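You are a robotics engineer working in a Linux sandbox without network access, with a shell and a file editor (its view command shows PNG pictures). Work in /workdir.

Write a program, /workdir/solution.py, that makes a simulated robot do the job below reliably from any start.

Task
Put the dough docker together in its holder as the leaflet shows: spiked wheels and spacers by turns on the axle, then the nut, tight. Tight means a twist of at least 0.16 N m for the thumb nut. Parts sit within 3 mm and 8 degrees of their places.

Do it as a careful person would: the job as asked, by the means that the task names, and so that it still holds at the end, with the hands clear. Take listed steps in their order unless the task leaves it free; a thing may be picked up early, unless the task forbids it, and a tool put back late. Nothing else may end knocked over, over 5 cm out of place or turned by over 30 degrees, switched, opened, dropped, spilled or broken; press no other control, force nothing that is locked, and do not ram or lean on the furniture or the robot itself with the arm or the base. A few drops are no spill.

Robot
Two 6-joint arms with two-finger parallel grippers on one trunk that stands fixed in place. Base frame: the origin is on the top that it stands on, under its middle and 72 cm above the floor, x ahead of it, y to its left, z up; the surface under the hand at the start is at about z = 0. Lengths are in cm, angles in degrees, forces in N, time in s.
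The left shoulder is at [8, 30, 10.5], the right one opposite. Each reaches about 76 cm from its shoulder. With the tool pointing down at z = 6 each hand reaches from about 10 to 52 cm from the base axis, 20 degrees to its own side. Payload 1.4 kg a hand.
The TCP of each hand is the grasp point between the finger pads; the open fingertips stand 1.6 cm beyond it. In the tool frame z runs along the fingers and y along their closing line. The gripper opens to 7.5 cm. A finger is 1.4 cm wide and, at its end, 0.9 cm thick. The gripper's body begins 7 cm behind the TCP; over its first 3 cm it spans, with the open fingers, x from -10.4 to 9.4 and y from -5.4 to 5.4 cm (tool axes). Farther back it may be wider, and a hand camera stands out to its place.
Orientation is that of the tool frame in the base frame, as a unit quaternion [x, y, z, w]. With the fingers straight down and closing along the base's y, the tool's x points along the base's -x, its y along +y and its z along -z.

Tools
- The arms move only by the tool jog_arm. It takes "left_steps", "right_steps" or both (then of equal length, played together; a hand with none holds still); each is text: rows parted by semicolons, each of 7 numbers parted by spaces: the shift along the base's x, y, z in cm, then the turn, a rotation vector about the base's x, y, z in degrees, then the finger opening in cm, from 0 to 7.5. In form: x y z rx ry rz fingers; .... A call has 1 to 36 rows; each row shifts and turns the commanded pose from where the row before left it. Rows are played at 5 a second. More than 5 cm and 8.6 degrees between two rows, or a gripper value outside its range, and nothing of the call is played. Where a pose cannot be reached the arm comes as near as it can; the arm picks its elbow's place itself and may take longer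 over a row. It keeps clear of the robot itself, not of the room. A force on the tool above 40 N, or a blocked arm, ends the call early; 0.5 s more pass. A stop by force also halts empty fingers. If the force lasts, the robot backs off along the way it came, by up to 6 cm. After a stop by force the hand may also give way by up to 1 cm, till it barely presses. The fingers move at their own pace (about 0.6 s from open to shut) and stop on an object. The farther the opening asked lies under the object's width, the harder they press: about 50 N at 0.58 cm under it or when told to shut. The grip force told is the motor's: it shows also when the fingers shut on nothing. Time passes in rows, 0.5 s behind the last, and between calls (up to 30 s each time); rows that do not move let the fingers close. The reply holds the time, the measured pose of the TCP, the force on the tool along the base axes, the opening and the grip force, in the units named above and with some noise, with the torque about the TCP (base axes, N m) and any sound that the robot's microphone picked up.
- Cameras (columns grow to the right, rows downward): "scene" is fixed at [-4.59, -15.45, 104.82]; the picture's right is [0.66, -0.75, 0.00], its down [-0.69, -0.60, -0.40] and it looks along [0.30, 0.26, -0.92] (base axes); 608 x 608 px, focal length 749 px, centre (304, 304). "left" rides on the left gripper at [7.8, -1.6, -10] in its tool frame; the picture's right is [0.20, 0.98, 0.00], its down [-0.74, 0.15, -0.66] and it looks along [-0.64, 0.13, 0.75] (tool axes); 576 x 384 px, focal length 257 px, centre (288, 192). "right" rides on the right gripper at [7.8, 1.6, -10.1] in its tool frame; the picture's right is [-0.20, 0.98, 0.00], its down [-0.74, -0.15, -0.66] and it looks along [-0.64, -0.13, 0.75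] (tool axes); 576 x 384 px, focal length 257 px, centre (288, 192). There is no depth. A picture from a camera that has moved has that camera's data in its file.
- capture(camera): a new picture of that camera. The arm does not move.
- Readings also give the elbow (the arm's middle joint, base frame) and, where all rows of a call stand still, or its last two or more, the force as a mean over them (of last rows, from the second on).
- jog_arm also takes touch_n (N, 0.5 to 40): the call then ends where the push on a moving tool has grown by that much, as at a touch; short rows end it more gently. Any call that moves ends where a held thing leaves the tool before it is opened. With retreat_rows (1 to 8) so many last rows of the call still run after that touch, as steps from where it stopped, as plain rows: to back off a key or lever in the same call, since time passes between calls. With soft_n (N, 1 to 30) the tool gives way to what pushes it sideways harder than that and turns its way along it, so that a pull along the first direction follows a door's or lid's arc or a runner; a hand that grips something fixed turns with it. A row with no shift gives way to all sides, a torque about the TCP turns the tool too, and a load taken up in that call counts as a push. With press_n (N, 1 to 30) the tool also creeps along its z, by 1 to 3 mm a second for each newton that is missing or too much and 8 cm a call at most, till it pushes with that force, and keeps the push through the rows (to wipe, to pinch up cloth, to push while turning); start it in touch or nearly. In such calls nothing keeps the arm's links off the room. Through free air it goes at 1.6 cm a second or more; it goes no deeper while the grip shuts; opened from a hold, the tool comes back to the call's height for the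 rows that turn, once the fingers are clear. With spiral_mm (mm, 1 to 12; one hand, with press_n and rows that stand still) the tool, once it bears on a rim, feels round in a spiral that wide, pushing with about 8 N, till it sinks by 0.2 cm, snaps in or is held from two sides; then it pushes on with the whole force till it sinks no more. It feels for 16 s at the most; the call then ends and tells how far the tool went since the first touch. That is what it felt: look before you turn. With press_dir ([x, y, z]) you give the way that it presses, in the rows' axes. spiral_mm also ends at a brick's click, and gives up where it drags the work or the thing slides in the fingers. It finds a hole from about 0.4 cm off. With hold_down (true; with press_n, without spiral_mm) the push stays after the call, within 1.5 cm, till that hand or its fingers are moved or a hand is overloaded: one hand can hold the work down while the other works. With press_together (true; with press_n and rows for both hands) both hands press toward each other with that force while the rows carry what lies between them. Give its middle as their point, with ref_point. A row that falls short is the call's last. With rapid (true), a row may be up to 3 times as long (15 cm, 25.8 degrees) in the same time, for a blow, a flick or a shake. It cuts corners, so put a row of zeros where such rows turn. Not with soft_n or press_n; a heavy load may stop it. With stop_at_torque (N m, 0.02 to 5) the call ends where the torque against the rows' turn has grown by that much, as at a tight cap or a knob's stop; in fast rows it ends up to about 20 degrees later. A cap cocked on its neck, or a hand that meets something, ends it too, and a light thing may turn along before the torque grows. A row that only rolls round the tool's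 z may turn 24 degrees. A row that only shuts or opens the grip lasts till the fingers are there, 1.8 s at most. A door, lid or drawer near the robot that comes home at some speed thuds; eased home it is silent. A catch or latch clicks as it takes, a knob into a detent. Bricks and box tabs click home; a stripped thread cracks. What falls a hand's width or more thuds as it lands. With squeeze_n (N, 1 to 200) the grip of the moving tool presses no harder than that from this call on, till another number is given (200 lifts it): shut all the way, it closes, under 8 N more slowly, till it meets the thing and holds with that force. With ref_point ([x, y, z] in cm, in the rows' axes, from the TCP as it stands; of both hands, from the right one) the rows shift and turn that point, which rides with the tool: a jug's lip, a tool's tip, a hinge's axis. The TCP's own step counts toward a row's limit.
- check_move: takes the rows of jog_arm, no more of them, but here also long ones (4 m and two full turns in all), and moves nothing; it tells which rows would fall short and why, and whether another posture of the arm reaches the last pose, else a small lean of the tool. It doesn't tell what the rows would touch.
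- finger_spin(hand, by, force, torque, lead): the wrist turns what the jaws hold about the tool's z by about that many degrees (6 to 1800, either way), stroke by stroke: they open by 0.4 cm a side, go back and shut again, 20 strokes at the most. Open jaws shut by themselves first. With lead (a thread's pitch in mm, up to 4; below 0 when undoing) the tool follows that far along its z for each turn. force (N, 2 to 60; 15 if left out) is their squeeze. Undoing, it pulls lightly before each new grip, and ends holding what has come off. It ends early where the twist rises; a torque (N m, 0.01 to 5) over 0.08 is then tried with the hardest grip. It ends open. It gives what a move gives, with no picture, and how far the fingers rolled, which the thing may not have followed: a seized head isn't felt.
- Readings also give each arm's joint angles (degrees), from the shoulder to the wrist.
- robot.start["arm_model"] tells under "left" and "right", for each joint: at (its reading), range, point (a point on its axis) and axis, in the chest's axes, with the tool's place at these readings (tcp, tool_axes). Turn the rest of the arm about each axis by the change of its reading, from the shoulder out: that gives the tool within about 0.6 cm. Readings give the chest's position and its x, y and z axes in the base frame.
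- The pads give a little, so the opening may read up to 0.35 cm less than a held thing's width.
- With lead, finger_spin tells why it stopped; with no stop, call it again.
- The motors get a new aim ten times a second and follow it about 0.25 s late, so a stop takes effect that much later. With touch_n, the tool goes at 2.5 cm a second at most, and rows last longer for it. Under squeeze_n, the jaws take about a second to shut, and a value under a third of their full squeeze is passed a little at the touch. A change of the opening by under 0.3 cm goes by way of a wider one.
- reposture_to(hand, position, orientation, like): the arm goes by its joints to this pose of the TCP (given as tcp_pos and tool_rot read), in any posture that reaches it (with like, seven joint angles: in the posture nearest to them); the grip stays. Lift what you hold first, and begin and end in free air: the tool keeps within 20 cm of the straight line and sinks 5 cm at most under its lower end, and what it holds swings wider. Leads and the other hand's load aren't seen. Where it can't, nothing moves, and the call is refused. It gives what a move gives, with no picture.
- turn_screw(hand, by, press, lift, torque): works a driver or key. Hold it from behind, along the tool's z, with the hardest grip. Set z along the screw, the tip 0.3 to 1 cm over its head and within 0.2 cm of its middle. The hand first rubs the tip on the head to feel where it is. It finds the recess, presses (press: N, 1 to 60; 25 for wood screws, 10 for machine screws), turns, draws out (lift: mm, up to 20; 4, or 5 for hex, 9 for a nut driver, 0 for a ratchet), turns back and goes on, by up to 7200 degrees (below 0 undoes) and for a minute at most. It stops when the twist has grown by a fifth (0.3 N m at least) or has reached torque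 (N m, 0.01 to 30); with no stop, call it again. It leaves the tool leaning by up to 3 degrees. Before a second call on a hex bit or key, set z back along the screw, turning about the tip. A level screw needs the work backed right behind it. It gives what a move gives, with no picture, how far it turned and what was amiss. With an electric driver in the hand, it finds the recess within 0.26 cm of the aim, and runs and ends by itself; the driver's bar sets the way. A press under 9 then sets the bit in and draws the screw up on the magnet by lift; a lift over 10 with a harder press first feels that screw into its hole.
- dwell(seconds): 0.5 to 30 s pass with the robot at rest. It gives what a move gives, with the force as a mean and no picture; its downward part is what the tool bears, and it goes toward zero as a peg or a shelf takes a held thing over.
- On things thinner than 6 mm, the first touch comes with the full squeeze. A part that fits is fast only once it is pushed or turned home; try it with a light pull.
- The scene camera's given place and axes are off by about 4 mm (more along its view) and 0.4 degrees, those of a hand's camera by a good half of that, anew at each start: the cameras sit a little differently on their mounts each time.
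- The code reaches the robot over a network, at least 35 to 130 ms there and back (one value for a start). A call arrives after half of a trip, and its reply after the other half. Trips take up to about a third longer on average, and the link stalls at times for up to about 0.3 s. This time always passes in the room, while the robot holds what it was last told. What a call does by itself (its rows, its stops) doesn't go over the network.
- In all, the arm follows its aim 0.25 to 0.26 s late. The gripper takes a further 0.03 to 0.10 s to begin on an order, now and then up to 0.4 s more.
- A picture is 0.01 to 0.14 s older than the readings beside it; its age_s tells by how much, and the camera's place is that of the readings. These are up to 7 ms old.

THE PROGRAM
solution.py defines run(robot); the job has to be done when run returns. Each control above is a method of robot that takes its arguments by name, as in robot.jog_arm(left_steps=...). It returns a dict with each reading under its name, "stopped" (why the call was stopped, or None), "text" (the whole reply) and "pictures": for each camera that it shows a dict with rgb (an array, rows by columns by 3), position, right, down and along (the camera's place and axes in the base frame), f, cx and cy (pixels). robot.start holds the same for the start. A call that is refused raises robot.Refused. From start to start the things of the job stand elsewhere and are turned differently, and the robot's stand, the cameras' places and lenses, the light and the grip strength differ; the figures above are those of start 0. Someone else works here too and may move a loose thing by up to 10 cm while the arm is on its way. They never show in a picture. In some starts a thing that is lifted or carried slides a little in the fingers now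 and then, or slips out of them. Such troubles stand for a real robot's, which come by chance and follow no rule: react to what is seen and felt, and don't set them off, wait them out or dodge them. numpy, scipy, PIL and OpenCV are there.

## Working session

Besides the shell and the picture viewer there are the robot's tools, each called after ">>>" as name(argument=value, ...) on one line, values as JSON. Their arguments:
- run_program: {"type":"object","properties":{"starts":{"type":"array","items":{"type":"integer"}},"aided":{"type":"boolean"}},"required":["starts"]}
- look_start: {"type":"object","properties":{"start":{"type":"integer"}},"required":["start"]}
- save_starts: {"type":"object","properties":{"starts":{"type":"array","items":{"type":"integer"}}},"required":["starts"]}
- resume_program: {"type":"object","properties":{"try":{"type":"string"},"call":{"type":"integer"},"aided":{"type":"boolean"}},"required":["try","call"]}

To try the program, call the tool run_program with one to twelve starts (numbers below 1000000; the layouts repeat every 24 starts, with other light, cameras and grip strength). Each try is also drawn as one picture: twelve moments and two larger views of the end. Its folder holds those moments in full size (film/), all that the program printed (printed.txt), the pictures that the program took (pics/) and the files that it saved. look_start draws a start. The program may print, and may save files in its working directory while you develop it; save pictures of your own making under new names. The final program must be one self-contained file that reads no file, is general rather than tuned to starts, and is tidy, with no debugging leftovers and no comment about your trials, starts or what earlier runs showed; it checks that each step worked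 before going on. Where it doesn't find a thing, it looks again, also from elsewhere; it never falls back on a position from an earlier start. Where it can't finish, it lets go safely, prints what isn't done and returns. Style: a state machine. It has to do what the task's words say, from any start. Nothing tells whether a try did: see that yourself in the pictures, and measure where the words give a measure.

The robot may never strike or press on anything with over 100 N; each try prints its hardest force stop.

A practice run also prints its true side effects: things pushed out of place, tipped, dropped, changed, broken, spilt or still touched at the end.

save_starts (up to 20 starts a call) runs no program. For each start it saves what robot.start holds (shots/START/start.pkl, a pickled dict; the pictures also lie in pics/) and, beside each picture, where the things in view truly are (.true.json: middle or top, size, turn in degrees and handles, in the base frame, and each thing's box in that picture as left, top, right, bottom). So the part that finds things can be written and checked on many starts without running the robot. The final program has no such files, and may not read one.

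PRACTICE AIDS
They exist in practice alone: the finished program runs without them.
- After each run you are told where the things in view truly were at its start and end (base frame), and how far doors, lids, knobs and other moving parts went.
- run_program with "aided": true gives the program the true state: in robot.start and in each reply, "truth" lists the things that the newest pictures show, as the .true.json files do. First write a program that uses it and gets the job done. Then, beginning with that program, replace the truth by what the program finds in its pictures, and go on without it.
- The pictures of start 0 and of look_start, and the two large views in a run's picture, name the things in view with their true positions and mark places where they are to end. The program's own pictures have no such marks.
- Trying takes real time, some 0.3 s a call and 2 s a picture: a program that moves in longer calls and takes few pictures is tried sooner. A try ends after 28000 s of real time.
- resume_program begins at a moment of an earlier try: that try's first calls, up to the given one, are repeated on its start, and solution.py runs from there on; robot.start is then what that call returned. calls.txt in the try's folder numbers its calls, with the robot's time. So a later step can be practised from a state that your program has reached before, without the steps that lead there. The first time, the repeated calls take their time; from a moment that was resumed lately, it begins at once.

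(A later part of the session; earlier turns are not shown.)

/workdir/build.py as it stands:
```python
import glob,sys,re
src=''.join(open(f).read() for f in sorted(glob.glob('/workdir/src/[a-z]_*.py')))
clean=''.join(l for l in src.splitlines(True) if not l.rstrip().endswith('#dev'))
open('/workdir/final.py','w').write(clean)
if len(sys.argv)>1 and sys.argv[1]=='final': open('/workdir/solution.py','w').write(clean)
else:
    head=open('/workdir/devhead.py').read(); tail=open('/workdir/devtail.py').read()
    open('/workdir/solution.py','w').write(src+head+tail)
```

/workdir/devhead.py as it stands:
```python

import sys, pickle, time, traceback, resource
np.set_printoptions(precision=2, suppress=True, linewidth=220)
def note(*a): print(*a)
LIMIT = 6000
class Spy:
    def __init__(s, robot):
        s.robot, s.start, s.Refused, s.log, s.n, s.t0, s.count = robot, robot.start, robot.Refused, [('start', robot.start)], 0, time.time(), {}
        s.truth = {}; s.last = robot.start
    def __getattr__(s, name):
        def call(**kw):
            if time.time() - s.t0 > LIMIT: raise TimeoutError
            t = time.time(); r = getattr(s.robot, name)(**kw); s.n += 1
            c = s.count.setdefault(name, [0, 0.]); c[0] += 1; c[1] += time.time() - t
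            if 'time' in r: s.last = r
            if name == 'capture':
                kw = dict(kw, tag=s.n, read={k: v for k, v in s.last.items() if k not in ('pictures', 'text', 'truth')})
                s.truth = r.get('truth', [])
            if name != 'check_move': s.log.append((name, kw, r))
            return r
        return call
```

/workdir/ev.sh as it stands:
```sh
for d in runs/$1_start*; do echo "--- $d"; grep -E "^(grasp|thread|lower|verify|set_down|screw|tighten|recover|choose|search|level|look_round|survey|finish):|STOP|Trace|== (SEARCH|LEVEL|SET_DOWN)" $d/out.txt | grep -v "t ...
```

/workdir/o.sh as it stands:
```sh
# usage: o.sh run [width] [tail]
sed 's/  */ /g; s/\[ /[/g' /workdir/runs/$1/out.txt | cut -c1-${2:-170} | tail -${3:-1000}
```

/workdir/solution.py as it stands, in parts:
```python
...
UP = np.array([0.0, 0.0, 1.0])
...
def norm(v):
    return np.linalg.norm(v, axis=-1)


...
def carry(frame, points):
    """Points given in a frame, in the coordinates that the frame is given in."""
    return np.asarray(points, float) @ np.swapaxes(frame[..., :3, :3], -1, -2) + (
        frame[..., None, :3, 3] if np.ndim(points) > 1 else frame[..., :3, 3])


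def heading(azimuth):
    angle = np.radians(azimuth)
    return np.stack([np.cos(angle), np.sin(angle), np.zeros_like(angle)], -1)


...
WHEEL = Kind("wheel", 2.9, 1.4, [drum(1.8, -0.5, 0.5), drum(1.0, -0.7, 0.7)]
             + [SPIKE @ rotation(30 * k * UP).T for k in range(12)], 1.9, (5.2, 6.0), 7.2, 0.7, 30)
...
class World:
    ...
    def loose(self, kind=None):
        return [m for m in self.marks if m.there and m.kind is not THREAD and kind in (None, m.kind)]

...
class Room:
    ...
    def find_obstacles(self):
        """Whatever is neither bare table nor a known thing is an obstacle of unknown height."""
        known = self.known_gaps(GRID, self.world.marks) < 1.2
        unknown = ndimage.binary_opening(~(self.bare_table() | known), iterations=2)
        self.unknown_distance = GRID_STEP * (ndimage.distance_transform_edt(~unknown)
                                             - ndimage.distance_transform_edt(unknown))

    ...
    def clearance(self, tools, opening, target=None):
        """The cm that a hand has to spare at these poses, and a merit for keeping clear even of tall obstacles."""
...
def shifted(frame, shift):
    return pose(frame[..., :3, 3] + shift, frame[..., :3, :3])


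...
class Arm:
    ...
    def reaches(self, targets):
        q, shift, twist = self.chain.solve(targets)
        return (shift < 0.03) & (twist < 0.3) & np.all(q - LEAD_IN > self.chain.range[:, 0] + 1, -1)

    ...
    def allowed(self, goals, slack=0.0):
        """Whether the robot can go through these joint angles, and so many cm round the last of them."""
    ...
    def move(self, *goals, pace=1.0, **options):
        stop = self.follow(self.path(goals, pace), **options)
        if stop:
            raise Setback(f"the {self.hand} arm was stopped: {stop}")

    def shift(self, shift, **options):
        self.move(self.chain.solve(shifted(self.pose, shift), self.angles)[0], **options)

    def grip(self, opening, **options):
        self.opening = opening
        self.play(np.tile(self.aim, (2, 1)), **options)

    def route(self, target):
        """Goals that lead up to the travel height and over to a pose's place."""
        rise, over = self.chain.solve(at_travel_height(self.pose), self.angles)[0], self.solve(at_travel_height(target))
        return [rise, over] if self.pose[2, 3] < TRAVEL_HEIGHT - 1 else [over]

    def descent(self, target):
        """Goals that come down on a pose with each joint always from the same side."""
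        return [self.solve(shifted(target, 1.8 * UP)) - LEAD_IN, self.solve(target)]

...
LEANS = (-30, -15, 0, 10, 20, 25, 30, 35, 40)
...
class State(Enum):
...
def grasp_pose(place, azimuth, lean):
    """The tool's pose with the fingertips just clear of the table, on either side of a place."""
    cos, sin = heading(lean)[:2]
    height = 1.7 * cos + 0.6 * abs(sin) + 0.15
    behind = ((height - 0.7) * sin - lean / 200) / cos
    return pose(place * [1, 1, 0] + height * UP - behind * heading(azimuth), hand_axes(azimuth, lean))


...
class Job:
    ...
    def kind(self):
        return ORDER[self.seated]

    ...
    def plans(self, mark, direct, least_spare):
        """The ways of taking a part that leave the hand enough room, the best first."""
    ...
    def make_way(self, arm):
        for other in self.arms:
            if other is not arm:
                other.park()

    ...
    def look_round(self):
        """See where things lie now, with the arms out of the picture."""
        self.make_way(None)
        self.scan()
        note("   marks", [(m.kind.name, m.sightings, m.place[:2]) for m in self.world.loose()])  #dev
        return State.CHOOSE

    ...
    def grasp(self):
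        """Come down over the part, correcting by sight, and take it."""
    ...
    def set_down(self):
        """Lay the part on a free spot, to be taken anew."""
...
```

```bash
cd /workdir; sh o.sh 035_start27 200 1000 | grep -v -E "settle|miss|bore fit|torque|nut [0-9]" | head -120
```

```text
== SURVEY 6
 anchor True
 anchor True
 [5 scene ]
 [8 left ]
 [11 left ]
 [14 left ]
 [17 left ]
 [20 left ]
 [23 left ]
holder 1.4971353 0.0 [28.5 7. 0. ]
 [26 left [] ]
 tip fit 0.91 [-6.42 -3.88]
 [29 left [] ]
 tip fit 0.91 [-0.12 -0.94]
 [32 left [] ]
 tip fit 0.78 [0.24 0.06]
 [36 right [] ]
 [39 right [] ]
 [42 right [] ]
 [45 right [] ]
 [48 right [] ]
 [51 right [] ]
holder 1.466007 0.0 [28. 7.25 0. ]
 [54 right [] ]
 tip fit 0.92 [-0.7 -0.18]
 [57 right [] ]
 tip fit 0.93 [-0.52 -0.64]
 [60 right [] ]
 tip fit 0.92 [1. 0.]
tip [27.76 7.25 15.36] [('wheel', 7, array([21.54, 15.74])), ('wheel', 5, array([31.17, 15.42])), ('spacer', 6, array([12.97, -9.63])), ('spacer', 8, array([14.23, 1.38])), ('nut', 10, array([34.14, 0
== CHOOSE 6
plan [21.54 15.74 0.7 ] left -67.0 30 True merit 2.37 spare 1.27 seen 1
== GRASP 6
 [64 left [] ]
 located 0.88 True [0.69 -0.41]
 [66 left [] ]
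 located 0.86 True [-0.88 0.06]
 down [0.13 -0.09 0.07] [-0.26 -0.48 -0.25] [-0.8, 0.7, 7.0]
 [72 left [] ]
 held [-0.37 0.02 0.6 ] yaw 2.0 [-0.06 -0.03 0.12]
== THREAD 6
 entry -50.0
 [75 left [([28.2, 7.0, 18.4], 1)] [0.03 -0.03 3.68] ]
 tip fit 0.91 [-0.3 -0.24]
 sunk 0.88 [0.1 -0.02 0.88] [2.0, -2.0, 1.4] [0.28 -0.29 -0.06 -0.19 0.5 0.26]
== LOWER 6
 low 0.12185668128985583 [2.7, -2.2, 2.0]
== VERIFY 6
 [81 left [] ]
 share 1.00
== CHOOSE 7
plan [14.25 1.37 0.6 ] left -70.0 20 True merit 2.60 spare 1.50 seen 1
== GRASP 7
 [84 left [] ]
 located 0.89 True [0.13 0.35]
 [86 left [] ]
 located 0.87 True [-0.54 -0.42]
 down [0.01 0.04 0.11] [-0.16 0.19 -0.14] [-0.7, 4.2, 7.0]
 [90 left [] ]
 held [-0.15 0. 0.68] yaw 10.0 [-0.01 0.03 0.1 ]
== THREAD 7
 entry -75.0
 [93 left [([28.2, 6.9, 18.0], 1)] [0.07 -0.13 3.3 ] ]
 tip fit 0.91 [-0.7 -1. ]
 [96 left [([28.1, 7.0, 18.3], 0)] [-0.05 -0.06 3.52] ]
 tip fit 0.92 [-1.12 -0.3 ]
 sunk 0.72 [0.04 0.03 0.72] [3.1, -1.8, 2.1] [0.38 -0.52 0.19 -0.31 0.37 0.3 ]
== LOWER 7
 low 0.16949336914448843 [4.1, -2.1, 1.6]
== VERIFY 7
 [103 left [] ]
 share 0.00
 tip fit 0.91 [-0.12 -0.88]
== LOOK_ROUND 7
 [105 scene [] ]
 marks [('wheel', 9, array([31.27, 15.43])), ('spacer', 12, array([13.07, -9.63])), ('nut', 13, array([34.22, 0.31])), ('wheel', 8, array([36.79, 15.69]))]
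== CHOOSE 7
plan [13.07 -9.63 0.62] left -80.0 20 True merit 2.60 spare 1.50 seen 1
== GRASP 7
 [108 left [] ]
 located 0.89 True [-0.5 -0.5]
 [110 left [] ]
 located 0.87 True [0.03 0.26]
 down [0.16 0.12 -0.28] [0.18 -0.06 0.11] [0.7, 0.3, 2.7]
 down [0.18 0.1 -0.11] [0.05 -0.13 0.04] [1.1, 1.2, 2.5]
 [115 left [] ]
 held [-0.03 0.01 0.62] yaw -10.0 [0.2 0.19 0.11]
== THREAD 7
 entry -75.0
 [118 left [([28.1, 7.0, 18.1], 1)] [0. -0.06 3.42] ]
 tip fit 0.91 [-1.36 -0.24]
 sunk 0.89 [0.02 0.09 0.89] [4.1, -2.0, 2.4] [0.19 -0.78 0.44 -0.39 0.17 0.14]
== LOWER 7
 low -0.057212560395141665 [0.3, 0.4, -0.1]
== VERIFY 7
 [123 left [] ]
 share 0.84
== CHOOSE 8
plan [36.83 15.7 0.72] left -32.0 30 True merit 0.49 spare -0.00 seen 1
== GRASP 8
 [126 left [] ]
 located 0.87 True [-0.92 0.6 ]
 [128 left [] ]
 located 0.85 True [-0.28 0.6 ]
 down [-0.26 0.14 -0.22] [0.23 0.54 0.05] [0.8, 1.3, 2.1]
 down [-0.3 0.17 -0.2 ] [0.27 0.66 -0.04] [-1.0, 1.6, 5.1]
 [132 left [] ]
 held [-0.05 0.06 0.54] yaw 0.0 [-0.36 0.15 0.01]
== THREAD 8
 entry -50.0
 [135 left [([27.8, 7.1, 18.6], 179)] [-0.06 -0.13 3.85] ]
 tip fit 0.91 [-0.12 0.24]
 sunk 0.65 [-0.06 0.25 0.65] [3.6, -2.8, 3.9] [0.22 -0.49 0.62 -0.21 0.29 0.08]
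== LOWER 8
 low -0.052959862701952076 [2.4, -0.8, 2.0]
== VERIFY 8
 [144 left [] ]
 share 1.00
== CHOOSE 9
```

View /workdir/runs/035_start27/film.png

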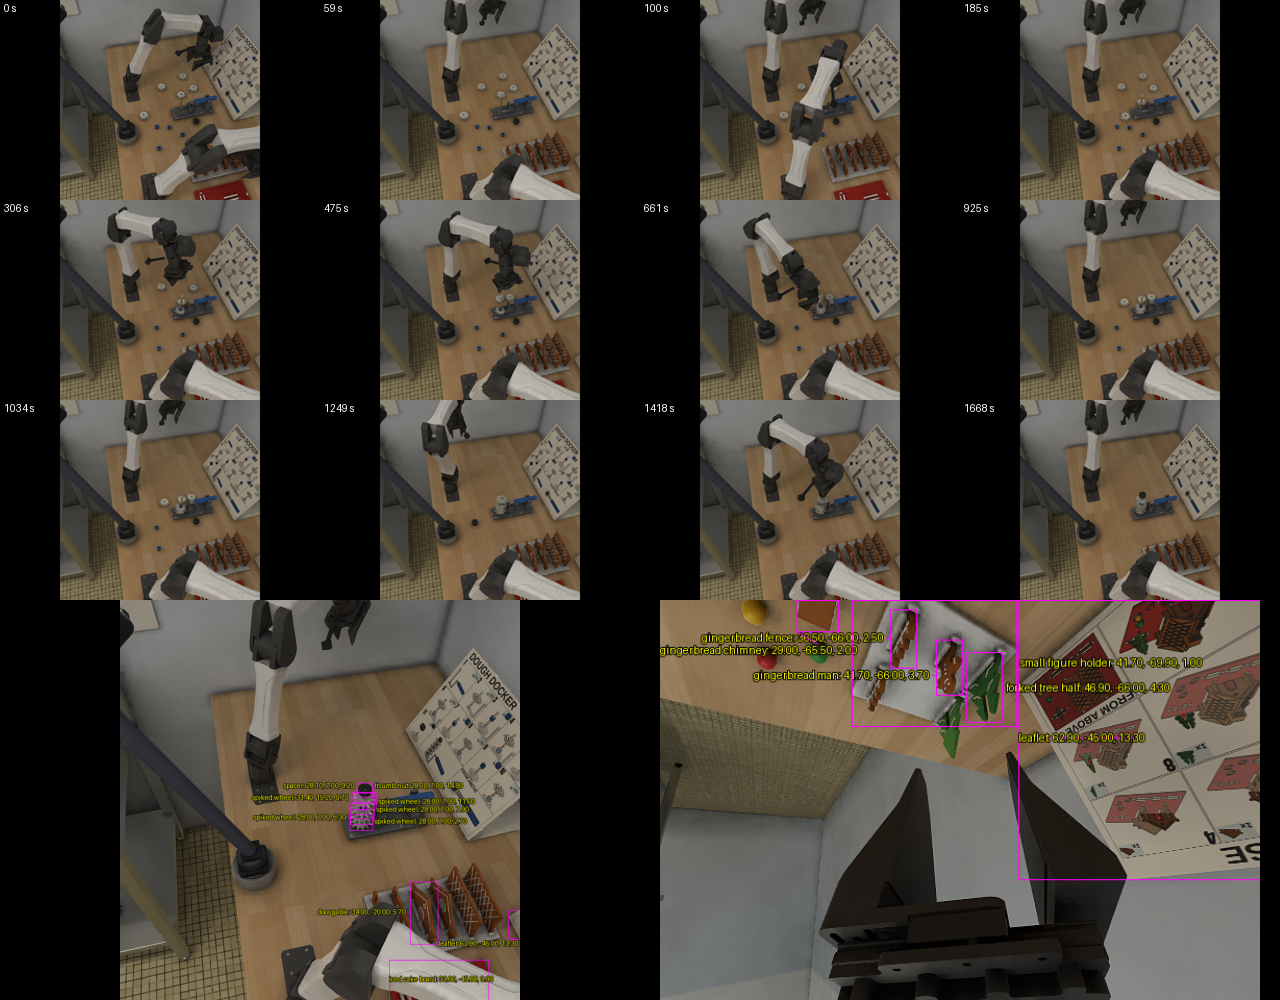

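```bash
cd /workdir; cat > exp_place.py <<'E'

rng = np.random.default_rng(int(time.time() * 1000) % 100000)
_survey = Job.survey
def survey(self):
    state = _survey(self); L = self.arms[0]
    if state is not State.CHOOSE: return state
    H = self.room.holder
    spots = [(carry(H, (-6.4, rng.uniform(-1, 2), 0)), 30, .75), (carry(H, (rng.uniform(7, 12), rng.uniform(5.6, 6.1), 0)), 20, .75),
             (L.chain.foot + rng.uniform(11, 12) * heading(rng.uniform(0, 50)), -30, .1), (L.chain.foot + rng.uniform(11, 12) * heading(rng.uniform(-60, -30)), -30, .1)]
    used = []
    for spot, lean, up in spots:
        try:
            self.room.find_obstacles()
            marks = sorted([m for m in self.world.loose(WHEEL) if all(norm((m.place - u)[:2]) > 2 for u in used)], key=lambda m: norm(m.place - spot))
            if any(norm((m.place - spot)[:2]) < m.kind.radius + 3.5 for m in self.world.loose() if m is not marks[0]): print('SKIP', spot); continue
            plan = None
            for p in self.plans(marks[0], {(a, l): False for a in self.arms for l in LEANS}, 0):
                if p.arm is L and p.lean == lean:
                    self.make_way(L); g = grasp_pose(p.mark.place, p.azimuth, lean); L.opening = 7.2
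                    if L.allowed(L.route(g) + L.descent(g), .4): plan = p; break
            if not plan: print('NOPLAN', spot); continue
            self.plan = plan; self.grasp()
            az = np.arange(-180, 180, 10.); G = grasp_pose(spot, az, lean); sp = self.room.clearance(G, 7.2)[0] - 10 * ~L.reaches(G)
            for k in np.argsort(-sp)[:10]:
                g = shifted(G[k], up * UP); route = L.route(g) + L.descent(g)
                if sp[k] > -.2 and L.allowed(route):
                    L.move(*route, learn=False); L.grip(7.2); self.held = None; L.shift(7 * UP); used.append(spot); print('PLACED', spot); break
            else: self.set_down()
            self.look_round()
        except Setback as e:
            print('setup', e); L.grip(7.2); self.held = None; self.look_round()
    self.tried = []; print('SETUP DONE', [(t['centre'], t['tilt']) for t in self.robot.truth if t['name'] == 'spiked wheel'])
    return State.CHOOSE
Job.survey = survey
E
python build.py; cat exp_place.py >> solution.py
```

```text
(no output)
```

>>> run_program(starts=[52,57,61,45,55,58], aided=true)

```text
start 52: the program ran to its end; ended at 1468 s after 727 calls; force stops 0; side effects: none; picture: runs/036_start52/film.png
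truly, at the start (base frame, cm): spiked wheel middle [15.2, 19.9, 0.7], turned 157.0 degrees; spacer middle [22.2, 15.3, 0.6], turned 60.0 degrees; spiked wheel middle [31.3, 38.6, 0.7], turned -45.0 degrees; spacer middle [11.7, -7.3, 0.6], turned -94.0 degrees; spiked wheel middle [32.3, 17.1, 0.7], turned -173.0 degrees; spacer middle [37.2, -0.8, 0.6], turned -96.0 degrees; spiked wheel middle [29.9, 28.9, 0.7], turned -53.0 degrees; spacer middle [26.7, -3.0, 0.6], turned -70.0 degrees; spiked wheel middle [45.0, 17.3, 0.7], turned 138.0 degrees; thumb nut middle [42.7, -4.8, 0.9], turned -84.0 degrees; window gable middle [38.5, -20.0, 5.7], turned -90.0 degrees; roof panel middle [43.0, -20.0, 4.9], turned -90.0 degrees; door gable middle [34.0, -20.0, 5.7], turned -90.0 degrees; roof panel middle [47.5, -20.0, 4.9], turned -90.0 degrees; large panel holder middle [36.3, -20.0, 1.0], turned -90.0 degrees; gingerbread wall middle [29.5, -20.0, 3.3], turned -90.0 degrees
truly, at the end (base frame, cm): spiked wheel middle [28.0, 7.0, 10.4], turned -5.0 degrees; spiked wheel middle [28.0, 7.0, 7.9], turned 160.0 degrees; spacer middle [27.9, 7.1, 11.7], turned -96.0 degrees; spiked wheel middle [27.9, 7.0, 2.7], turned -154.0 degrees; spiked wheel middle [2.3, 6.7, 0.7], turned 75.0 degrees; spiked wheel middle [27.9, 7.1, 5.3], turned 91.0 degrees; thumb nut middle [42.7, -4.8, 0.9], turned -84.0 degrees; gingerbread man middle [41.7, -66.0, 3.7], turned -90.0 degrees; gingerbread fence middle [36.5, -66.0, 2.5], turned -90.0 degrees; gingerbread chimney middle [29.0, -65.5, 2.0], turned -90.0 degrees; forked tree half middle [46.9, -66.0, 4.3], turned -90.0 degrees; small figure holder middle [41.7, -69.9, 1.0], turned -90.0 degrees; iced cake board middle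 [33.0, -45.0, 0.9], turned -90.0 degrees; leaflet middle [62.9, -45.0, 13.3], turned -90.0 degrees; door gable middle [34.0, -20.0, 5.7], turned -90.0 degrees; window gable middle [38.5, -20.0, 5.7], turned -90.0 degrees
MB 389 seated 8 tight False setbacks 8 real 2376 cpu 536 sim 1468.0 {'jog_arm': (338, 1185), 'capture': (180, 237), 'check_move': (209, 350)}

start 57: the program ran to its end; ended at 1157 s after 460 calls; force stops 0; side effects: none; picture: runs/036_start57/film.png
truly, at the start (base frame, cm): spiked wheel middle [21.8, 21.0, 0.7], turned 75.0 degrees; spacer middle [21.9, 13.8, 0.6], turned 176.0 degrees; spiked wheel middle [22.0, 35.8, 0.7], turned -120.0 degrees; spacer middle [22.6, -2.5, 0.6], turned -110.0 degrees; spiked wheel middle [30.3, 21.8, 0.7], turned -80.0 degrees; spacer middle [33.6, -0.1, 0.6], turned -108.0 degrees; spiked wheel middle [40.1, 28.1, 0.7], turned 178.0 degrees; spacer middle [40.1, -1.3, 0.6], turned -81.0 degrees; spiked wheel middle [43.0, 19.6, 0.7], turned -13.0 degrees; thumb nut middle [37.5, -5.7, 0.9], turned 97.0 degrees; window gable middle [38.5, -20.0, 5.7], turned -90.0 degrees; roof panel middle [43.0, -20.0, 4.9], turned -90.0 degrees; door gable middle [34.0, -20.0, 5.7], turned -90.0 degrees; roof panel middle [47.5, -20.0, 4.9], turned -90.0 degrees; large panel holder middle [36.3, -20.0, 1.0], turned -90.0 degrees; gingerbread wall middle [29.5, -20.0, 3.3], turned -90.0 degrees
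truly, at the end (base frame, cm): spiked wheel middle [28.0, 7.0, 5.3], turned -44.0 degrees; spiked wheel middle [27.9, 7.0, 13.0], turned 71.0 degrees; spiked wheel middle [28.0, 7.0, 2.7], turned -136.0 degrees; spiked wheel middle [27.9, 7.0, 7.9], turned 105.0 degrees; spacer middle [27.9, 7.0, 11.7], turned -54.0 degrees; spiked wheel middle [27.9, 7.0, 10.4], turned -20.0 degrees; thumb nut middle [28.0, 7.0, 14.8], turned 172.0 degrees; gingerbread man middle [41.7, -66.0, 3.7], turned -90.0 degrees; gingerbread fence middle [36.5, -66.0, 2.5], turned -90.0 degrees; gingerbread chimney middle [29.0, -65.5, 2.0], turned -90.0 degrees; forked tree half middle [46.9, -66.0, 4.3], turned -90.0 degrees; iced cake board middle [33.0, -45.0, 0.9], turned -90.0 degrees; small figure holder middle [41.7, -69.9, 1.0], turned -90.0 degrees; leaflet middle [62.9, -45.0, 13.3], turned -90.0 degrees; door gable middle [34.0, -20.0, 5.7], turned -90.0 degrees; window gable middle [38.5, -20.0, 5.7], turned -90.0 degrees
MB 341 seated 9 tight True setbacks 3 real 2407 cpu 284 sim 1157.3 {'jog_arm': (281, 1795), 'capture': (121, 157), 'check_move': (58, 106)}

start 61: the program ran to its end; ended at 1057 s after 429 calls; force stops 0; side effects: none; picture: runs/036_start61/film.png
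truly, at the start (base frame, cm): spiked wheel middle [19.6, 21.7, 0.7], turned 96.0 degrees; spacer middle [15.4, -0.8, 0.6], turned 76.0 degrees; spiked wheel middle [31.6, 42.5, 0.7], turned 126.0 degrees; spacer middle [24.9, -3.3, 0.6], turned -5.0 degrees; spiked wheel middle [32.1, 16.7, 0.7], turned 7.0 degrees; spacer middle [29.6, -5.0, 0.6], turned -170.0 degrees; spiked wheel middle [30.7, 27.5, 0.7], turned -37.0 degrees; spacer middle [33.2, -2.7, 0.6], turned -95.0 degrees; spiked wheel middle [40.3, 27.5, 0.7], turned 90.0 degrees; thumb nut middle [41.3, -4.7, 0.9], turned 15.0 degrees; window gable middle [38.5, -20.0, 5.7], turned -90.0 degrees; roof panel middle [43.0, -20.0, 4.9], turned -90.0 degrees; door gable middle [34.0, -20.0, 5.7], turned -90.0 degrees; roof panel middle [47.5, -20.0, 4.9], turned -90.0 degrees; large panel holder middle [36.3, -20.0, 1.0], turned -90.0 degrees; gingerbread wall middle [29.5, -20.0, 3.3], turned -90.0 degrees
truly, at the end (base frame, cm): spiked wheel middle [27.9, 7.0, 2.7], turned 120.0 degrees; spacer middle [27.9, 7.0, 11.7], turned 107.0 degrees; spiked wheel middle [27.9, 7.0, 10.4], turned 39.0 degrees; spiked wheel middle [27.9, 7.0, 5.3], turned 17.0 degrees; spiked wheel middle [27.9, 7.0, 7.9], turned -96.0 degrees; spiked wheel middle [27.9, 7.0, 13.0], turned 24.0 degrees; thumb nut middle [28.0, 7.0, 14.8], turned 81.0 degrees; gingerbread man middle [41.7, -66.0, 3.7], turned -90.0 degrees; gingerbread fence middle [36.5, -66.0, 2.5], turned -90.0 degrees; gingerbread chimney middle [29.0, -65.5, 2.0], turned -90.0 degrees; forked tree half middle [46.9, -66.0, 4.3], turned -90.0 degrees; iced cake board middle [33.0, -45.0, 0.9], turned -90.0 degrees; small figure holder middle [41.7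, -69.9, 1.0], turned -90.0 degrees; leaflet middle [62.9, -45.0, 13.3], turned -90.0 degrees; door gable middle [34.0, -20.0, 5.7], turned -90.0 degrees; window gable middle [38.5, -20.0, 5.7], turned -90.0 degrees
MB 316 seated 9 tight True setbacks 0 real 2194 cpu 241 sim 1056.9 {'jog_arm': (271, 1651), 'capture': (111, 142), 'check_move': (47, 87)}

start 45: the program ran to its end; ended at 1110 s after 442 calls; force stops 0; side effects: none; picture: runs/036_start45/film.png
truly, at the start (base frame, cm): spiked wheel middle [18.9, 17.8, 0.7], turned -35.0 degrees; spacer middle [20.0, 10.9, 0.6], turned 176.0 degrees; spiked wheel middle [29.3, 40.8, 0.7], turned -47.0 degrees; spacer middle [23.2, 0.0, 0.6], turned -126.0 degrees; spiked wheel middle [33.3, 18.8, 0.7], turned -179.0 degrees; spacer middle [37.7, -5.6, 0.6], turned 68.0 degrees; spiked wheel middle [39.1, 33.7, 0.7], turned 38.0 degrees; spacer middle [27.5, -2.9, 0.6], turned -58.0 degrees; spiked wheel middle [45.6, 18.3, 0.7], turned 36.0 degrees; thumb nut middle [43.9, -1.4, 0.9], turned 51.0 degrees; window gable middle [38.5, -20.0, 5.7], turned -90.0 degrees; roof panel middle [43.0, -20.0, 4.9], turned -90.0 degrees; door gable middle [34.0, -20.0, 5.7], turned -90.0 degrees; roof panel middle [47.5, -20.0, 4.9], turned -90.0 degrees; large panel holder middle [36.3, -20.0, 1.0], turned -90.0 degrees; gingerbread wall middle [29.5, -20.0, 3.3], turned -90.0 degrees
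truly, at the end (base frame, cm): spiked wheel middle [27.9, 7.0, 10.4], turned -125.0 degrees; spiked wheel middle [27.9, 7.0, 13.0], turned 70.0 degrees; spiked wheel middle [28.0, 7.0, 2.7], turned 135.0 degrees; spiked wheel middle [28.0, 7.0, 7.9], turned -44.0 degrees; spacer middle [27.9, 7.0, 11.7], turned -52.0 degrees; spiked wheel middle [28.0, 7.0, 5.3], turned -16.0 degrees; thumb nut middle [28.0, 7.0, 14.8], turned 107.0 degrees; gingerbread man middle [41.7, -66.0, 3.7], turned -90.0 degrees; gingerbread fence middle [36.5, -66.0, 2.5], turned -90.0 degrees; gingerbread chimney middle [29.0, -65.5, 2.0], turned -90.0 degrees; forked tree half middle [46.9, -66.0, 4.3], turned -90.0 degrees; small figure holder middle [41.7, -69.9, 1.0], turned -90.0 degrees; iced cake board middle [33.0, -45.0, 0.9], turned -90.0 degrees; leaflet middle [62.9, -45.0, 13.3], turned -90.0 degrees; door gable middle [34.0, -20.0, 5.7], turned -90.0 degrees; window gable middle [38.5, -20.0, 5.7], turned -90.0 degrees
MB 330 seated 9 tight True setbacks 2 real 2317 cpu 266 sim 1110.0 {'jog_arm': (269, 1694), 'capture': (120, 172), 'check_move': (53, 124)}

start 55: the program ran to its end; ended at 931 s after 409 calls; force stops 0; side effects: none; picture: runs/036_start55/film.png
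truly, at the start (base frame, cm): spiked wheel middle [16.8, 7.7, 0.7], turned 22.0 degrees; spacer middle [30.2, -5.1, 0.6], turned -39.0 degrees; spiked wheel middle [21.7, 21.3, 0.7], turned -151.0 degrees; spacer middle [17.7, -16.4, 0.6], turned 164.0 degrees; spiked wheel middle [32.6, 13.9, 0.7], turned 177.0 degrees; spacer middle [28.6, -0.4, 0.6], turned -150.0 degrees; spiked wheel middle [36.9, 30.6, 0.7], turned -39.0 degrees; spacer middle [21.6, -0.7, 0.6], turned -124.0 degrees; spiked wheel middle [45.7, 16.2, 0.7], turned -171.0 degrees; thumb nut middle [41.5, -3.8, 0.9], turned -70.0 degrees; window gable middle [38.5, -20.0, 5.7], turned -90.0 degrees; roof panel middle [43.0, -20.0, 4.9], turned -90.0 degrees; door gable middle [34.0, -20.0, 5.7], turned -90.0 degrees; roof panel middle [47.5, -20.0, 4.9], turned -90.0 degrees; large panel holder middle [36.3, -20.0, 1.0], turned -90.0 degrees; gingerbread wall middle [29.5, -20.0, 3.3], turned -90.0 degrees
truly, at the end (base frame, cm): spiked wheel middle [28.0, 7.1, 5.3], turned 14.0 degrees; spacer middle [27.9, 7.0, 9.1], turned -9.0 degrees; spiked wheel middle [28.0, 7.0, 7.9], turned 124.0 degrees; spacer middle [27.9, 7.0, 11.7], turned -178.0 degrees; spiked wheel middle [28.0, 7.0, 2.7], turned -153.0 degrees; spacer middle [27.9, 7.0, 4.0], turned -95.0 degrees; spiked wheel middle [28.0, 7.0, 13.0], turned -117.0 degrees; spacer middle [27.9, 7.1, 6.6], turned -125.0 degrees; spiked wheel middle [27.9, 7.0, 10.4], turned 149.0 degrees; thumb nut middle [28.0, 7.0, 14.8], turned -20.0 degrees; gingerbread man middle [41.7, -66.0, 3.7], turned -90.0 degrees; gingerbread fence middle [36.5, -66.0, 2.5], turned -90.0 degrees; gingerbread chimney middle [29.0, -65.5, 2.0], turned -90.0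 degrees; forked tree half middle [46.9, -66.0, 4.3], turned -90.0 degrees; small figure holder middle [41.7, -69.9, 1.0], turned -90.0 degrees; iced cake board middle [33.0, -45.0, 0.9], turned -90.0 degrees
MB 291 seated 9 tight True setbacks 1 real 2002 cpu 187 sim 930.9 {'jog_arm': (238, 1527), 'capture': (113, 161), 'check_move': (58, 82)}

start 58: the program ran to its end; ended at 1065 s after 425 calls; force stops 0; side effects: none; picture: runs/036_start58/film.png
truly, at the start (base frame, cm): spiked wheel middle [18.3, 11.7, 0.7], turned -84.0 degrees; spacer middle [10.6, 0.2, 0.6], turned -173.0 degrees; spiked wheel middle [37.5, 39.0, 0.7], turned 93.0 degrees; spacer middle [21.8, -7.2, 0.6], turned 129.0 degrees; spiked wheel middle [27.2, 17.6, 0.7], turned -93.0 degrees; spacer middle [28.8, -3.4, 0.6], turned -84.0 degrees; spiked wheel middle [36.3, 29.4, 0.7], turned -83.0 degrees; spacer middle [43.3, -4.5, 0.6], turned -80.0 degrees; spiked wheel middle [39.8, 18.0, 0.7], turned 61.0 degrees; thumb nut middle [37.0, -1.4, 0.9], turned 129.0 degrees; window gable middle [38.5, -20.0, 5.7], turned -90.0 degrees; roof panel middle [43.0, -20.0, 4.9], turned -90.0 degrees; door gable middle [34.0, -20.0, 5.7], turned -90.0 degrees; roof panel middle [47.5, -20.0, 4.9], turned -90.0 degrees; large panel holder middle [36.3, -20.0, 1.0], turned -90.0 degrees; gingerbread wall middle [29.5, -20.0, 3.3], turned -90.0 degrees
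truly, at the end (base frame, cm): spiked wheel middle [28.1, 7.0, 5.3], turned -131.0 degrees; spacer middle [28.0, 7.0, 9.1], turned 158.0 degrees; spiked wheel middle [28.0, 7.0, 10.4], turned 6.0 degrees; spiked wheel middle [28.0, 7.0, 2.7], turned -162.0 degrees; spiked wheel middle [28.0, 7.0, 7.9], turned -145.0 degrees; spacer middle [28.0, 7.0, 11.7], turned -19.0 degrees; spiked wheel middle [28.0, 7.0, 13.0], turned -175.0 degrees; thumb nut middle [28.1, 7.0, 14.8], turned 64.0 degrees; gingerbread man middle [41.7, -66.0, 3.7], turned -90.0 degrees; gingerbread fence middle [36.5, -66.0, 2.5], turned -90.0 degrees; gingerbread chimney middle [29.0, -65.5, 2.0], turned -90.0 degrees; forked tree half middle [46.9, -66.0, 4.3], turned -90.0 degrees; small figure holder middle [41.7, -69.9, 1.0], turned -90.0 degrees; iced cake board middle [33.0, -45.0, 0.9], turned -90.0 degrees; leaflet middle [62.9, -45.0, 13.3], turned -90.0 degrees; door gable middle [34.0, -20.0, 5.7], turned -90.0 degrees
MB 323 seated 9 tight True setbacks 0 real 2140 cpu 249 sim 1065.0 {'jog_arm': (262, 1577), 'capture': (111, 154), 'check_move': (52, 87)}
```

```bash
cd /workdir; grep -H -E "SETUP|^setup|SKIP|NOPLAN" runs/036*/out.txt | cut -c6-220; sh ev.sh 036 200 14; sh o.sh 036_start52 200 1000 | awk '/SETUP/{f=1} f' | grep -v -E "settle|miss|bore fit|torque|nut [0-9]|tip fit|right hand would|left hand would" | awk '/CHOOSE 0/{f=1} f' | head -90
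```

```text
036_start45/out.txt:SKIP [20.78  7.65  0.  ]
036_start45/out.txt:SETUP DONE [([13.0, 20.4, 0.7], 0), ([17.3, 34.8, 0.7], 0), ([32.9, 19.5, 0.7], 0), ([39.1, 33.7, 0.7], 0), ([45.6, 18.3, 0.7], 0)]
036_start52/out.txt:NOPLAN [22.22  6.74  0.  ]
036_start52/out.txt:setup the left arm was stopped: stopped in row 4 (left hand): the held thing left the tool; the commanded pose is now the measured one
036_start52/out.txt:SETUP DONE [([11.3, 20.0, 0.7], 0), ([16.1, 38.6, 0.7], 0), ([31.3, 17.9, 0.7], 0), ([29.9, 28.9, 0.7], 0), ([45.0, 17.3, 0.7], 0)]
036_start57/out.txt:setup the fingers close to 3.6 cm on the wheel
036_start57/out.txt:SETUP DONE [([21.7, 7.9, 0.9], 13), ([16.4, 32.2, 0.7], 0), ([30.4, 21.5, 0.7], 0), ([40.1, 28.1, 0.7], 0), ([33.2, 37.8, 0.7], 0)]
036_start58/out.txt:setup the fingers close to 4.41 cm on the wheel
036_start58/out.txt:SETUP DONE [([21.6, 6.3, 0.9], 13), ([37.5, 39.0, 0.7], 0), ([27.3, 17.6, 0.7], 0), ([36.3, 29.4, 0.7], 0), ([17.0, 35.0, 0.7], 0)]
036_start61/out.txt:setup the fingers close to 4.55 cm on the wheel
036_start61/out.txt:setup the fingers close to 4.07 cm on the wheel
036_start61/out.txt:SETUP DONE [([19.1, 21.6, 0.7], 0), ([31.6, 42.5, 0.7], 0), ([21.7, 6.2, 0.9], 13), ([30.7, 27.5, 0.7], 0), ([23.5, 52.5, 0.7], 0)]
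--- runs/036_start45
STOP left ['heard: thud', 'stopped in row 5 (left hand): the held thing left the tool; the commanded pose is now the measured one']
thread: the left arm was stopped: stopped in row 5 (left hand): the held thing left the tool; the commanded pose is now the measured one
grasp: the spacer is not where it was
== SET_DOWN 6
== SET_DOWN 8
--- runs/036_start52
STOP left ['heard: thud', 'stopped in row 4 (left hand): the held thing left the tool; the commanded pose is now the measured one']
STOP left ['heard: thud', 'stopped in row 18 (left hand): the held thing left the tool; the commanded pose is now the measured one']
thread: the left arm was stopped: stopped in row 18 (left hand): the held thing left the tool; the commanded pose is now the measured one
== LEVEL 4
STOP left ['stopped in row 16 (left hand): the held thing left the tool; the commanded pose is now the measured one']
thread: the left arm was stopped: stopped in row 16 (left hand): the held thing left the tool; the commanded pose is now the measured one
grasp: the fingers close to 4.79 cm on the wheel
== SET_DOWN 4
STOP left ['stopped in row 1 (left hand): the held thing left the tool; the commanded pose is now the measured one']
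grasp: the fingers close to 4.51 cm on the wheel
grasp: the fingers close to 4.55 cm on the wheel
grasp: the fingers close to 4.61 cm on the wheel
grasp: the fingers close to 4.65 cm on the wheel
== SET_DOWN 6
--- runs/036_start55
survey: list index out of range
Traceback (most recent call last):
== SEARCH 0
--- runs/036_start57
== SET_DOWN 0
grasp: the fingers close to 4.5 cm on the wheel
grasp: the fingers close to 3.62 cm on the wheel
grasp: the fingers close to 3.58 cm on the wheel
== SET_DOWN 8
--- runs/036_start58
== SET_DOWN 0
== SET_DOWN 6
--- runs/036_start61
== SET_DOWN 0
== CHOOSE 0
plan [32.04 17.94 0.7 ] left -10.0 20 True merit 2.60 spare 1.50 seen 1
== GRASP 0
 [115 left [] ]
 located 0.88 True [0.07 0.38]
 [117 left [] ]
 located 0.87 True [-0.08 -0.04]
 down [0.07 0.04 0.02] [0.04 -0.11 -0.04] [-0.5, 0.5, 2.0]
 [121 left [] ]
 held [-0.36 0.01 0.51] yaw 0.0 [0.11 0.01 0.12]
== THREAD 0
 entry -65.0
 [124 left [([28.3, 7.1, 18.1], 1)] [0.29 -0.02 3.38] ]
 [128 left [([28.0, 7.2, 18.6], 1)] [-0.04 0.05 3.84] ]
 sunk 0.72 [0.06 0.01 0.72] [2.1, -0.5, 2.1] [0.44 -0.16 0.46 -0.6 0.89 0.31]
== LOWER 0
 low 0.09228373448656235 [3.6, -3.0, 2.9]
== VERIFY 0
 [135 left [([27.9, 7.0, 2.7], 0)] ]
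 share 0.98
== CHOOSE 1
plan [27.31 -2.91 0.63] right 30.0 25 True merit 2.60 spare 1.50 seen 1
== GRASP 1
 [139 right [] ]
 located 0.91 True [-1.31 0.06]
 [141 right [] ]
 located 0.90 True [2.26 -0.14]
 down [0.08 0.06 0.12] [0.29 -0.33 0.32] [-1.5, -1.3, 5.4]
 [146 right [] ]
 held [-0.26 0.05 0.73] yaw 0.0 [0.08 0.02 0.12]
== THREAD 1
 entry 60.0
 [149 right [([28.2, 6.9, 17.6], 1)] [0.1 -0.14 2.85] ]
 [151 right [([28.0, 7.1, 18.2], 0)] [-0.01 0.03 3.53] ]
 sunk 1.04 [0.11 -0.05 1.04] [2.5, 3.8, 2.1] [-0.08 -1.45 0.23 -0.87 0.03 -0.18]
== LOWER 1
 low -0.1543118924991198 [2.2, 4.3, 1.6]
== VERIFY 1
 [156 right [([28.0, 7.0, 4.0], 0)] ]
 share 0.92
== CHOOSE 2
plan [45.73 17.28 0.72] left -13.0 30 True merit 2.57 spare 1.50 seen 1
== GRASP 2
 [160 left [] ]
 located 0.86 True [1. -0.37]
 [162 left [] ]
 located 0.86 True [-1.77 -0.15]
 down [0.04 -0. -0. ] [-0.17 0.07 -0.11] [0.7, 0.5, 1.7]
 [166 left [] ]
 held [-0.35 0.02 0.73] yaw 1.0 [0.03 -0.04 -0. ]
== THREAD 2
 entry -60.0
 [169 left [([28.0, 7.0, 18.7], 1)] [0.05 -0.1 3.95] ]
 sunk 0.78 [0.01 0.03 0.78] [2.7, -1.6, 3.1] [0.39 -0.86 1.29 -1.43 0.78 0.42]
== LOWER 2
 low -0.034585168094743324 [2.1, -1.5, 1.8]
== VERIFY 2
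 [178 left [([27.9, 7.1, 5.3], 0)] ]
 share 1.00
== CHOOSE 3
plan [22.95 15.35 0.61] left -40.0 20 True merit 2.60 spare 1.50 seen 1
== GRASP 3
 [181 left [] ]
 located 0.91 True [0.86 0.42]
 [183 left [] ]
 located 0.91 True [-1.43 -0.4 ]
 down [0.03 -0.06 -0.07] [0.03 -0.33 0.17] [0.8, 1.4, 3.0]
 [186 left [] ]
 held [-0.27 0.01 0.78] yaw 10.0 [0.05 -0.11 0.04]
== THREAD 3
 entry -65.0
 [189 left [([28.1, 7.0, 18.2], 0)] [0.15 -0.09 3.41] ]
 sunk 0.87 [0.07 -0.02 0.87] [2.8, -1.4, 2.8] [0.44 -0.89 1.13 -1.19 0.72 0.1 ]
== LOWER 3
 low 0.033650033597671936 [4.0, -1.7, 1.6]
== VERIFY 3
 [196 left [([27.9, 7.0, 6.6], 0)] ]
 share 0.99
== CHOOSE 4
plan [30.66 28.96 0.7 ] left -8.0 20 True merit 2.60 spare 1.50 seen 1
== GRASP 4
 [199 left [] ]
 located 0.88 True [-0.47 0.68]
 [201 left [] ]
 located 0.88 True [0.62 -0.17]
 down [0.09 0.12 0.05] [0.15 -0.17 -0.28] [-2.0, -0.2, 1.8]
 [206 left [] ]
 held [-0.3 -0.03 0.49] yaw -15.0 [0.08 0.05 0.13]
== THREAD 4
 entry -65.0
```

```bash
cd /workdir; for s in 52 57 58 61; do echo "--- $s"; sh o.sh 036_start$s 200 2000 | grep -E "^plan|^ held|close to|left the tool|SET_DOWN|PLACED|SETUP| down|would fall" | awk '/^plan/{p=$0; next} /would fall/{next} / down/{d=$0;next} {if(p) print p; if(d && $0 ~ /close to/) print d; p=""; print}' | grep -v "^STOP" | grep -B2 -E "close to|left the tool|SET_DOWN|PLACED" | cut -c1-130 | head -60; done; grep -A12 Traceback runs/036_start55/out.txt | head -14
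```

```text
--- 52
 held [-0.17 -0. 0.56] yaw 0.0 [-0.03 0.01 0.01]
 held [0.2 -0. 0.72] yaw 0.0 [-0.17 0.09 -0.07]
setup the left arm was stopped: stopped in row 4 (left hand): the held thing left the tool; the commanded pose is now the measured
 held [0.16 -0. 0.79] yaw 0.0 [0.06 0.07 -0.15]
PLACED [11.97 20.18 0. ]
--
plan [30.66 28.96 0.7 ] left -8.0 20 True merit 2.60 spare 1.50 seen 1
 held [-0.3 -0.03 0.49] yaw -15.0 [0.08 0.05 0.13]
thread: the left arm was stopped: stopped in row 18 (left hand): the held thing left the tool; the commanded pose is now the measu
plan [27.38 14.17 0.7 ] left -68.0 30 True merit 1.99 spare 0.89 seen 1
 held [-0.3 0.03 0.58] yaw -15.0 [-0.09 0.04 0.1 ]
thread: the left arm was stopped: stopped in row 16 (left hand): the held thing left the tool; the commanded pose is now the measu
plan [12.09 20.06 0.7 ] left -5.0 -30 False merit 2.60 spare 1.50 seen 1
 down [0.03 0.01 -0.08] [-0.01 0.02 -0.04] [1.7, 0.4, 5.4]
grasp: the fingers close to 4.79 cm on the wheel
plan [16.92 38.71 0.7 ] left -12.0 0 False merit 2.60 spare 1.50 seen 1
 held [-0. -0. 0.29] yaw -15.0 [0.06 0.02 0.09]
== SET_DOWN 4
plan [12.07 20.36 0.7 ] left -7.0 -30 False merit 2.33 spare 1.23 seen 1
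 down [0.09 -0.05 -0.09] [-0.05 -0.11 -0.08] [0.5, 2.7, 2.0]
grasp: the fingers close to 4.51 cm on the wheel
--
plan [12.09 20.15 0.7 ] left -5.0 -30 False merit 2.58 spare 1.48 seen 1
 down [0.08 0.03 -0.09] [-0.18 0.01 0.12] [1.8, 0.6, 3.4]
grasp: the fingers close to 4.55 cm on the wheel
plan [12.26 19.87 0.7 ] left -5.0 -30 False merit 2.60 spare 1.50 seen 1
 down [0.1 -0.1 -0.11] [0.23 -0.1 -0.06] [2.0, -0.6, 5.4]
grasp: the fingers close to 4.61 cm on the wheel
plan [12.07 20.37 0.7 ] left -7.0 -30 False merit 2.32 spare 1.22 seen 1
 down [0.19 0.08 -0.07] [-0.06 0.18 -0.24] [0.5, 0.7, 5.6]
grasp: the fingers close to 4.65 cm on the wheel
plan [11.84 20.58 0.7 ] left -13.0 -30 False merit 1.94 spare 0.84 seen 1
 held [0.19 -0. 0.74] yaw -15.0 [0.05 0.06 -0.09]
== SET_DOWN 6
--
plan [3.21 6.81 0.71] left 35.0 -30 False merit -1.19 spare -0.56 seen 1
 down [0.08 -0.07 -0.07] [-0.27 0.08 0.09] [1.9, -0.4, 3.7]
grasp: the fingers close to 4.66 cm on the wheel
--- 57
 held [-0.21 -0. 0.7 ] yaw 0.0 [-0.02 0.1 -0.05]
PLACED [21.95 7.74 0. ]
 held [-0.12 -0. 0.71] yaw 0.0 [-0.05 -0.03 -0.14]
 held [0.12 0. 0.85] yaw -15.0 [-0.15 0.04 -0.22]
PLACED [16.86 32.32 0. ]
 down [-0.03 0.08 -0.3 ] [0.61 0.04 -0.03] [-0.1, 1.5, 7.3]
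setup the fingers close to 3.6 cm on the wheel
--
plan [22.06 7.86 0.7 ] left 2.0 30 True merit 1.49 spare 0.39 seen 1
 held [-0.19 0. 0.74] yaw -2.0 [-0.02 0.15 -0.09]
== SET_DOWN 0
--
plan [16.82 32.28 0.7 ] left 18.0 -30 False merit 2.60 spare 1.50 seen 1
 down [0.02 0.09 -0.23] [-0.09 -0.35 0.07] [0.3, 1.5, 6.1]
grasp: the fingers close to 4.5 cm on the wheel
--
plan [16.52 32.34 0.7 ] left -13.0 -30 False merit 1.90 spare 0.80 seen 1
 down [-0.04 0.08 -0.23] [-0.02 -0.37 -0.01] [1.8, -0.6, 3.9]
grasp: the fingers close to 3.62 cm on the wheel
plan [15.88 32.41 0.7 ] left 17.0 -30 False merit 2.13 spare 1.03 seen 1
 down [-0.01 0.03 -0.2 ] [0.05 -0.13 0.06] [1.2, 2.1, 6.1]
grasp: the fingers close to 3.58 cm on the wheel
plan [15.18 32.23 0.7 ] left 30.0 -30 False merit 0.26 spare -0.08 seen 1
 held [0.12 0. 0.84] yaw 0.0 [0.04 0.05 -0.21]
== SET_DOWN 8
--- 58
 held [-0.21 0. 0.7 ] yaw 2.0 [0.02 0.06 -0.04]
PLACED [21.01 6.38 0. ]
 held [-0.17 -0. 0.54] yaw 0.0 [0.05 -0.05 0.03]
 held [0.17 0. 0.77] yaw 0.0 [-0.11 -0.03 -0.13]
PLACED [16.05 35.08 0. ]
 down [-0.01 0.08 -0.14] [-0.25 -0.31 0.13] [-2.1, 1.5, 4.3]
setup the fingers close to 4.41 cm on the wheel
--
plan [21.07 6.35 0.75] left 5.0 30 True merit 1.64 spare 0.54 seen 1
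 held [-0.26 0. 0.61] yaw -3.0 [0.02 -0. 0.06]
== SET_DOWN 0
--
plan [16.37 35.01 0.69] left 20.0 -30 False merit 2.60 spare 1.50 seen 1
 held [0.14 -0. 0.81] yaw 0.0 [0.08 0.04 -0.17]
== SET_DOWN 6
--- 61
 held [-0.22 -0. 0.68] yaw -14.0 [-0. -0.07 -0.03]
PLACED [21.81 5.86 0. ]
 held [-0.16 -0. 0.6 ] yaw 0.0 [0.06 0.12 -0.03]
 down [-0.02 0.04 -0.14] [-0.29 0.16 0.13] [-0.3, -0.1, 6.9]
setup the fingers close to 4.55 cm on the wheel
 down [0.12 0.02 -0.21] [0.11 -0.25 0.16] [-2.1, 0.8, 9.5]
setup the fingers close to 4.07 cm on the wheel
--
plan [22. 5.69 0.7 ] left 10.0 30 True merit 1.53 spare 0.43 seen 1
 held [-0.25 -0. 0.63] yaw -15.0 [-0.12 0.08 0.03]
== SET_DOWN 0
Traceback (most recent call last):
  File "solution.py", line 897, in run
    state = getattr(self, state.name.lower())()
  File "solution.py", line 1406, in survey
    for p in self.plans(marks[0], {(a, l): False for a in self.arms for l in LEANS}, 0):
                        ~~~~~^^^
IndexError: list index out of range
== RECOVER 0
== LOOK_ROUND 0
   [60 scene []   ]
   marks []
== CHOOSE 0
== SEARCH 0
```

```bash
cd /workdir; sh o.sh 036_start55 250 2000 | head -75; cat lib.py | head -40
```

```text
== SURVEY 0
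 [3 scene ]
 [6 left ]
 [9 left ]
 [12 left ]
 [15 left ]
 [18 left ]
 [21 left ]
holder 1.3583676 0.0 [28.5 6. 0. ]
 [24 left [] ]
 tip fit 0.91 [-2. -7.12]
 [27 left [] ]
 tip fit 0.92 [-1.94 3. ]
 [30 left [] ]
 tip fit 0.81 [-0.48 -2. ]
 [34 right [] ]
 [37 right [] ]
 [40 right [] ]
 [43 right [] ]
 [46 right [] ]
 [49 right [] ]
holder 1.3410628 0.0 [28.5 6. 0. ]
 [52 right [] ]
 tip fit 0.14 [-10.14 2.7 ]
 [55 right [] ]
 tip fit 0.15 [3.24 10.14]
 [58 right [] ]
 tip fit 0.82 [-10.14 2.88]
tip [27.71 6.15 15.4 ] []
survey: list index out of range
Traceback (most recent call last):
 File "solution.py", line 897, in run
 state = getattr(self, state.name.lower())()
 File "solution.py", line 1406, in survey
 for p in self.plans(marks[0], {(a, l): False for a in self.arms for l in LEANS}, 0):
 ~~~~~^^^
IndexError: list index out of range
== RECOVER 0
== LOOK_ROUND 0
 [60 scene [] ]
 marks []
== CHOOSE 0
== SEARCH 0
 [63 left [] ]
 [66 left [] ]
 [69 left [] ]
 [72 left [] ]
 [75 left [] ]
 [78 left [] ]
 [81 left [] ]
 [84 left [] ]
 [87 left [] ]
 [90 left [] ]
 [94 right [] ]
 [97 right [] ]
 [100 right [] ]
 [103 right [] ]
 [106 right [] ]
 [109 right [] ]
 [112 right [] ]
 [115 right [] ]
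 [118 right [] ]
 [121 right [] ]
== LOOK_ROUND 0
 [123 scene [] ]
 marks [('wheel', 8, array([36.98, 30.74])), ('wheel', 6, array([45.76, 16.28])), ('wheel', 7, array([32.61, 14.05])), ('nut', 12, array([41.61, -3.8 ])), ('spacer', 12, array([28.66, -0.37])), ('spacer', 12, array([30.22, -5.11])), ('spacer', 10, ar
== CHOOSE 0
plan [32.61 14.05 0.71] left -90.0 30 True merit 2.15 spare 1.05 seen 1
== GRASP 0
 [126 left [] ]
 located 0.86 True [0.23 0.81]
 [128 left [] ]
 located 0.83 True [-0.36 0.15]
 settle [0.02 -0.02 0.17] [-0.2 -0.62 0.08] [0.4 -0.09 0.67 -0.76 0.67 0.71]
 down [0.06 -0.02 -0.06] [-0.29 -0.07 -0.26] [-1.4, 1.7, 3.0]
import numpy as np, pickle, sys, glob, time
note=print
for f in sorted(glob.glob('/workdir/src/[a-f]_*.py')): exec(open(f).read())
np.set_printoptions(precision=2,suppress=True,linewidth=200)
KIND={'spiked wheel':WHEEL,'spacer':SPACER,'thumb nut':NUT}
def load(run):
    L=pickle.load(open(f'/workdir/runs/{run}/log.pkl','rb')); st=L[0][1]
    chest=pose(st['chest position'],np.array(st['chest axes']).T); C={h:Chain(st['arm_model'][h],chest) for h in HANDS}
    V=[];T={}
    for e in L:
        if e[0]=='capture':
            c=e[1]['camera']; p=e[2]['pictures'][c]
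            v=View(c,p,None if c=='scene' else np.array(e[1]['read'][c+'_joint angles'])[C[c].joints],np.zeros(6)); v.tag=e[1]['tag']; v.rgb=p['rgb']; v.read=e[1]['read']; v.truth=e[2].get('truth',[]); V.append(v)
            for t in v.truth:
                if t['name'] in KIND: T[tuple(t['centre'])]=t
    return st,C,V,list(T.values())
def load2(run):
    L=pickle.load(open(glob.glob(f'/workdir/runs/{run}*/log.pkl')[0],'rb')); V={}
    for e in L:
        if e[0]=='capture':
            k=e[1]; c=k['camera']; p=e[2]['pictures'][c]
            if 'png' in p: p['rgb']=cv2.imdecode(p['png'],1)
            v=View(c,p,k['reading'],k['way']); v.pose=k['pose']; v.tool=k['tool']; v.rgb=p['rgb']; v.k=k; v.truth=e[2].get('truth',[])
            if c!='scene': v.width=k['read'][c+'_grip_width']; v.hidden=v.cover([carry(v.tool,s) for s in hand_solids(v.width)])
            V[k['tag']]=v
    return V
def crop(v,c,w,h,z,pts=()):
    c=np.round(c).astype(int); im=cv2.resize(np.pad(v.rgb,((300,300),(300,300),(0,0)))[c[1]+300-h:c[1]+300+h,c[0]+300-w:c[0]+300+w],None,fx=z,fy=z,interpolation=cv2.INTER_CUBIC)
    for p in pts:
        p=((p-c+[w+.5,h+.5])*z).astype(int)
        if 0<=p[0]<im.shape[1] and 0<=p[1]<im.shape[0]: im[p[1],p[0]]=(0,255,0)
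    return im
```

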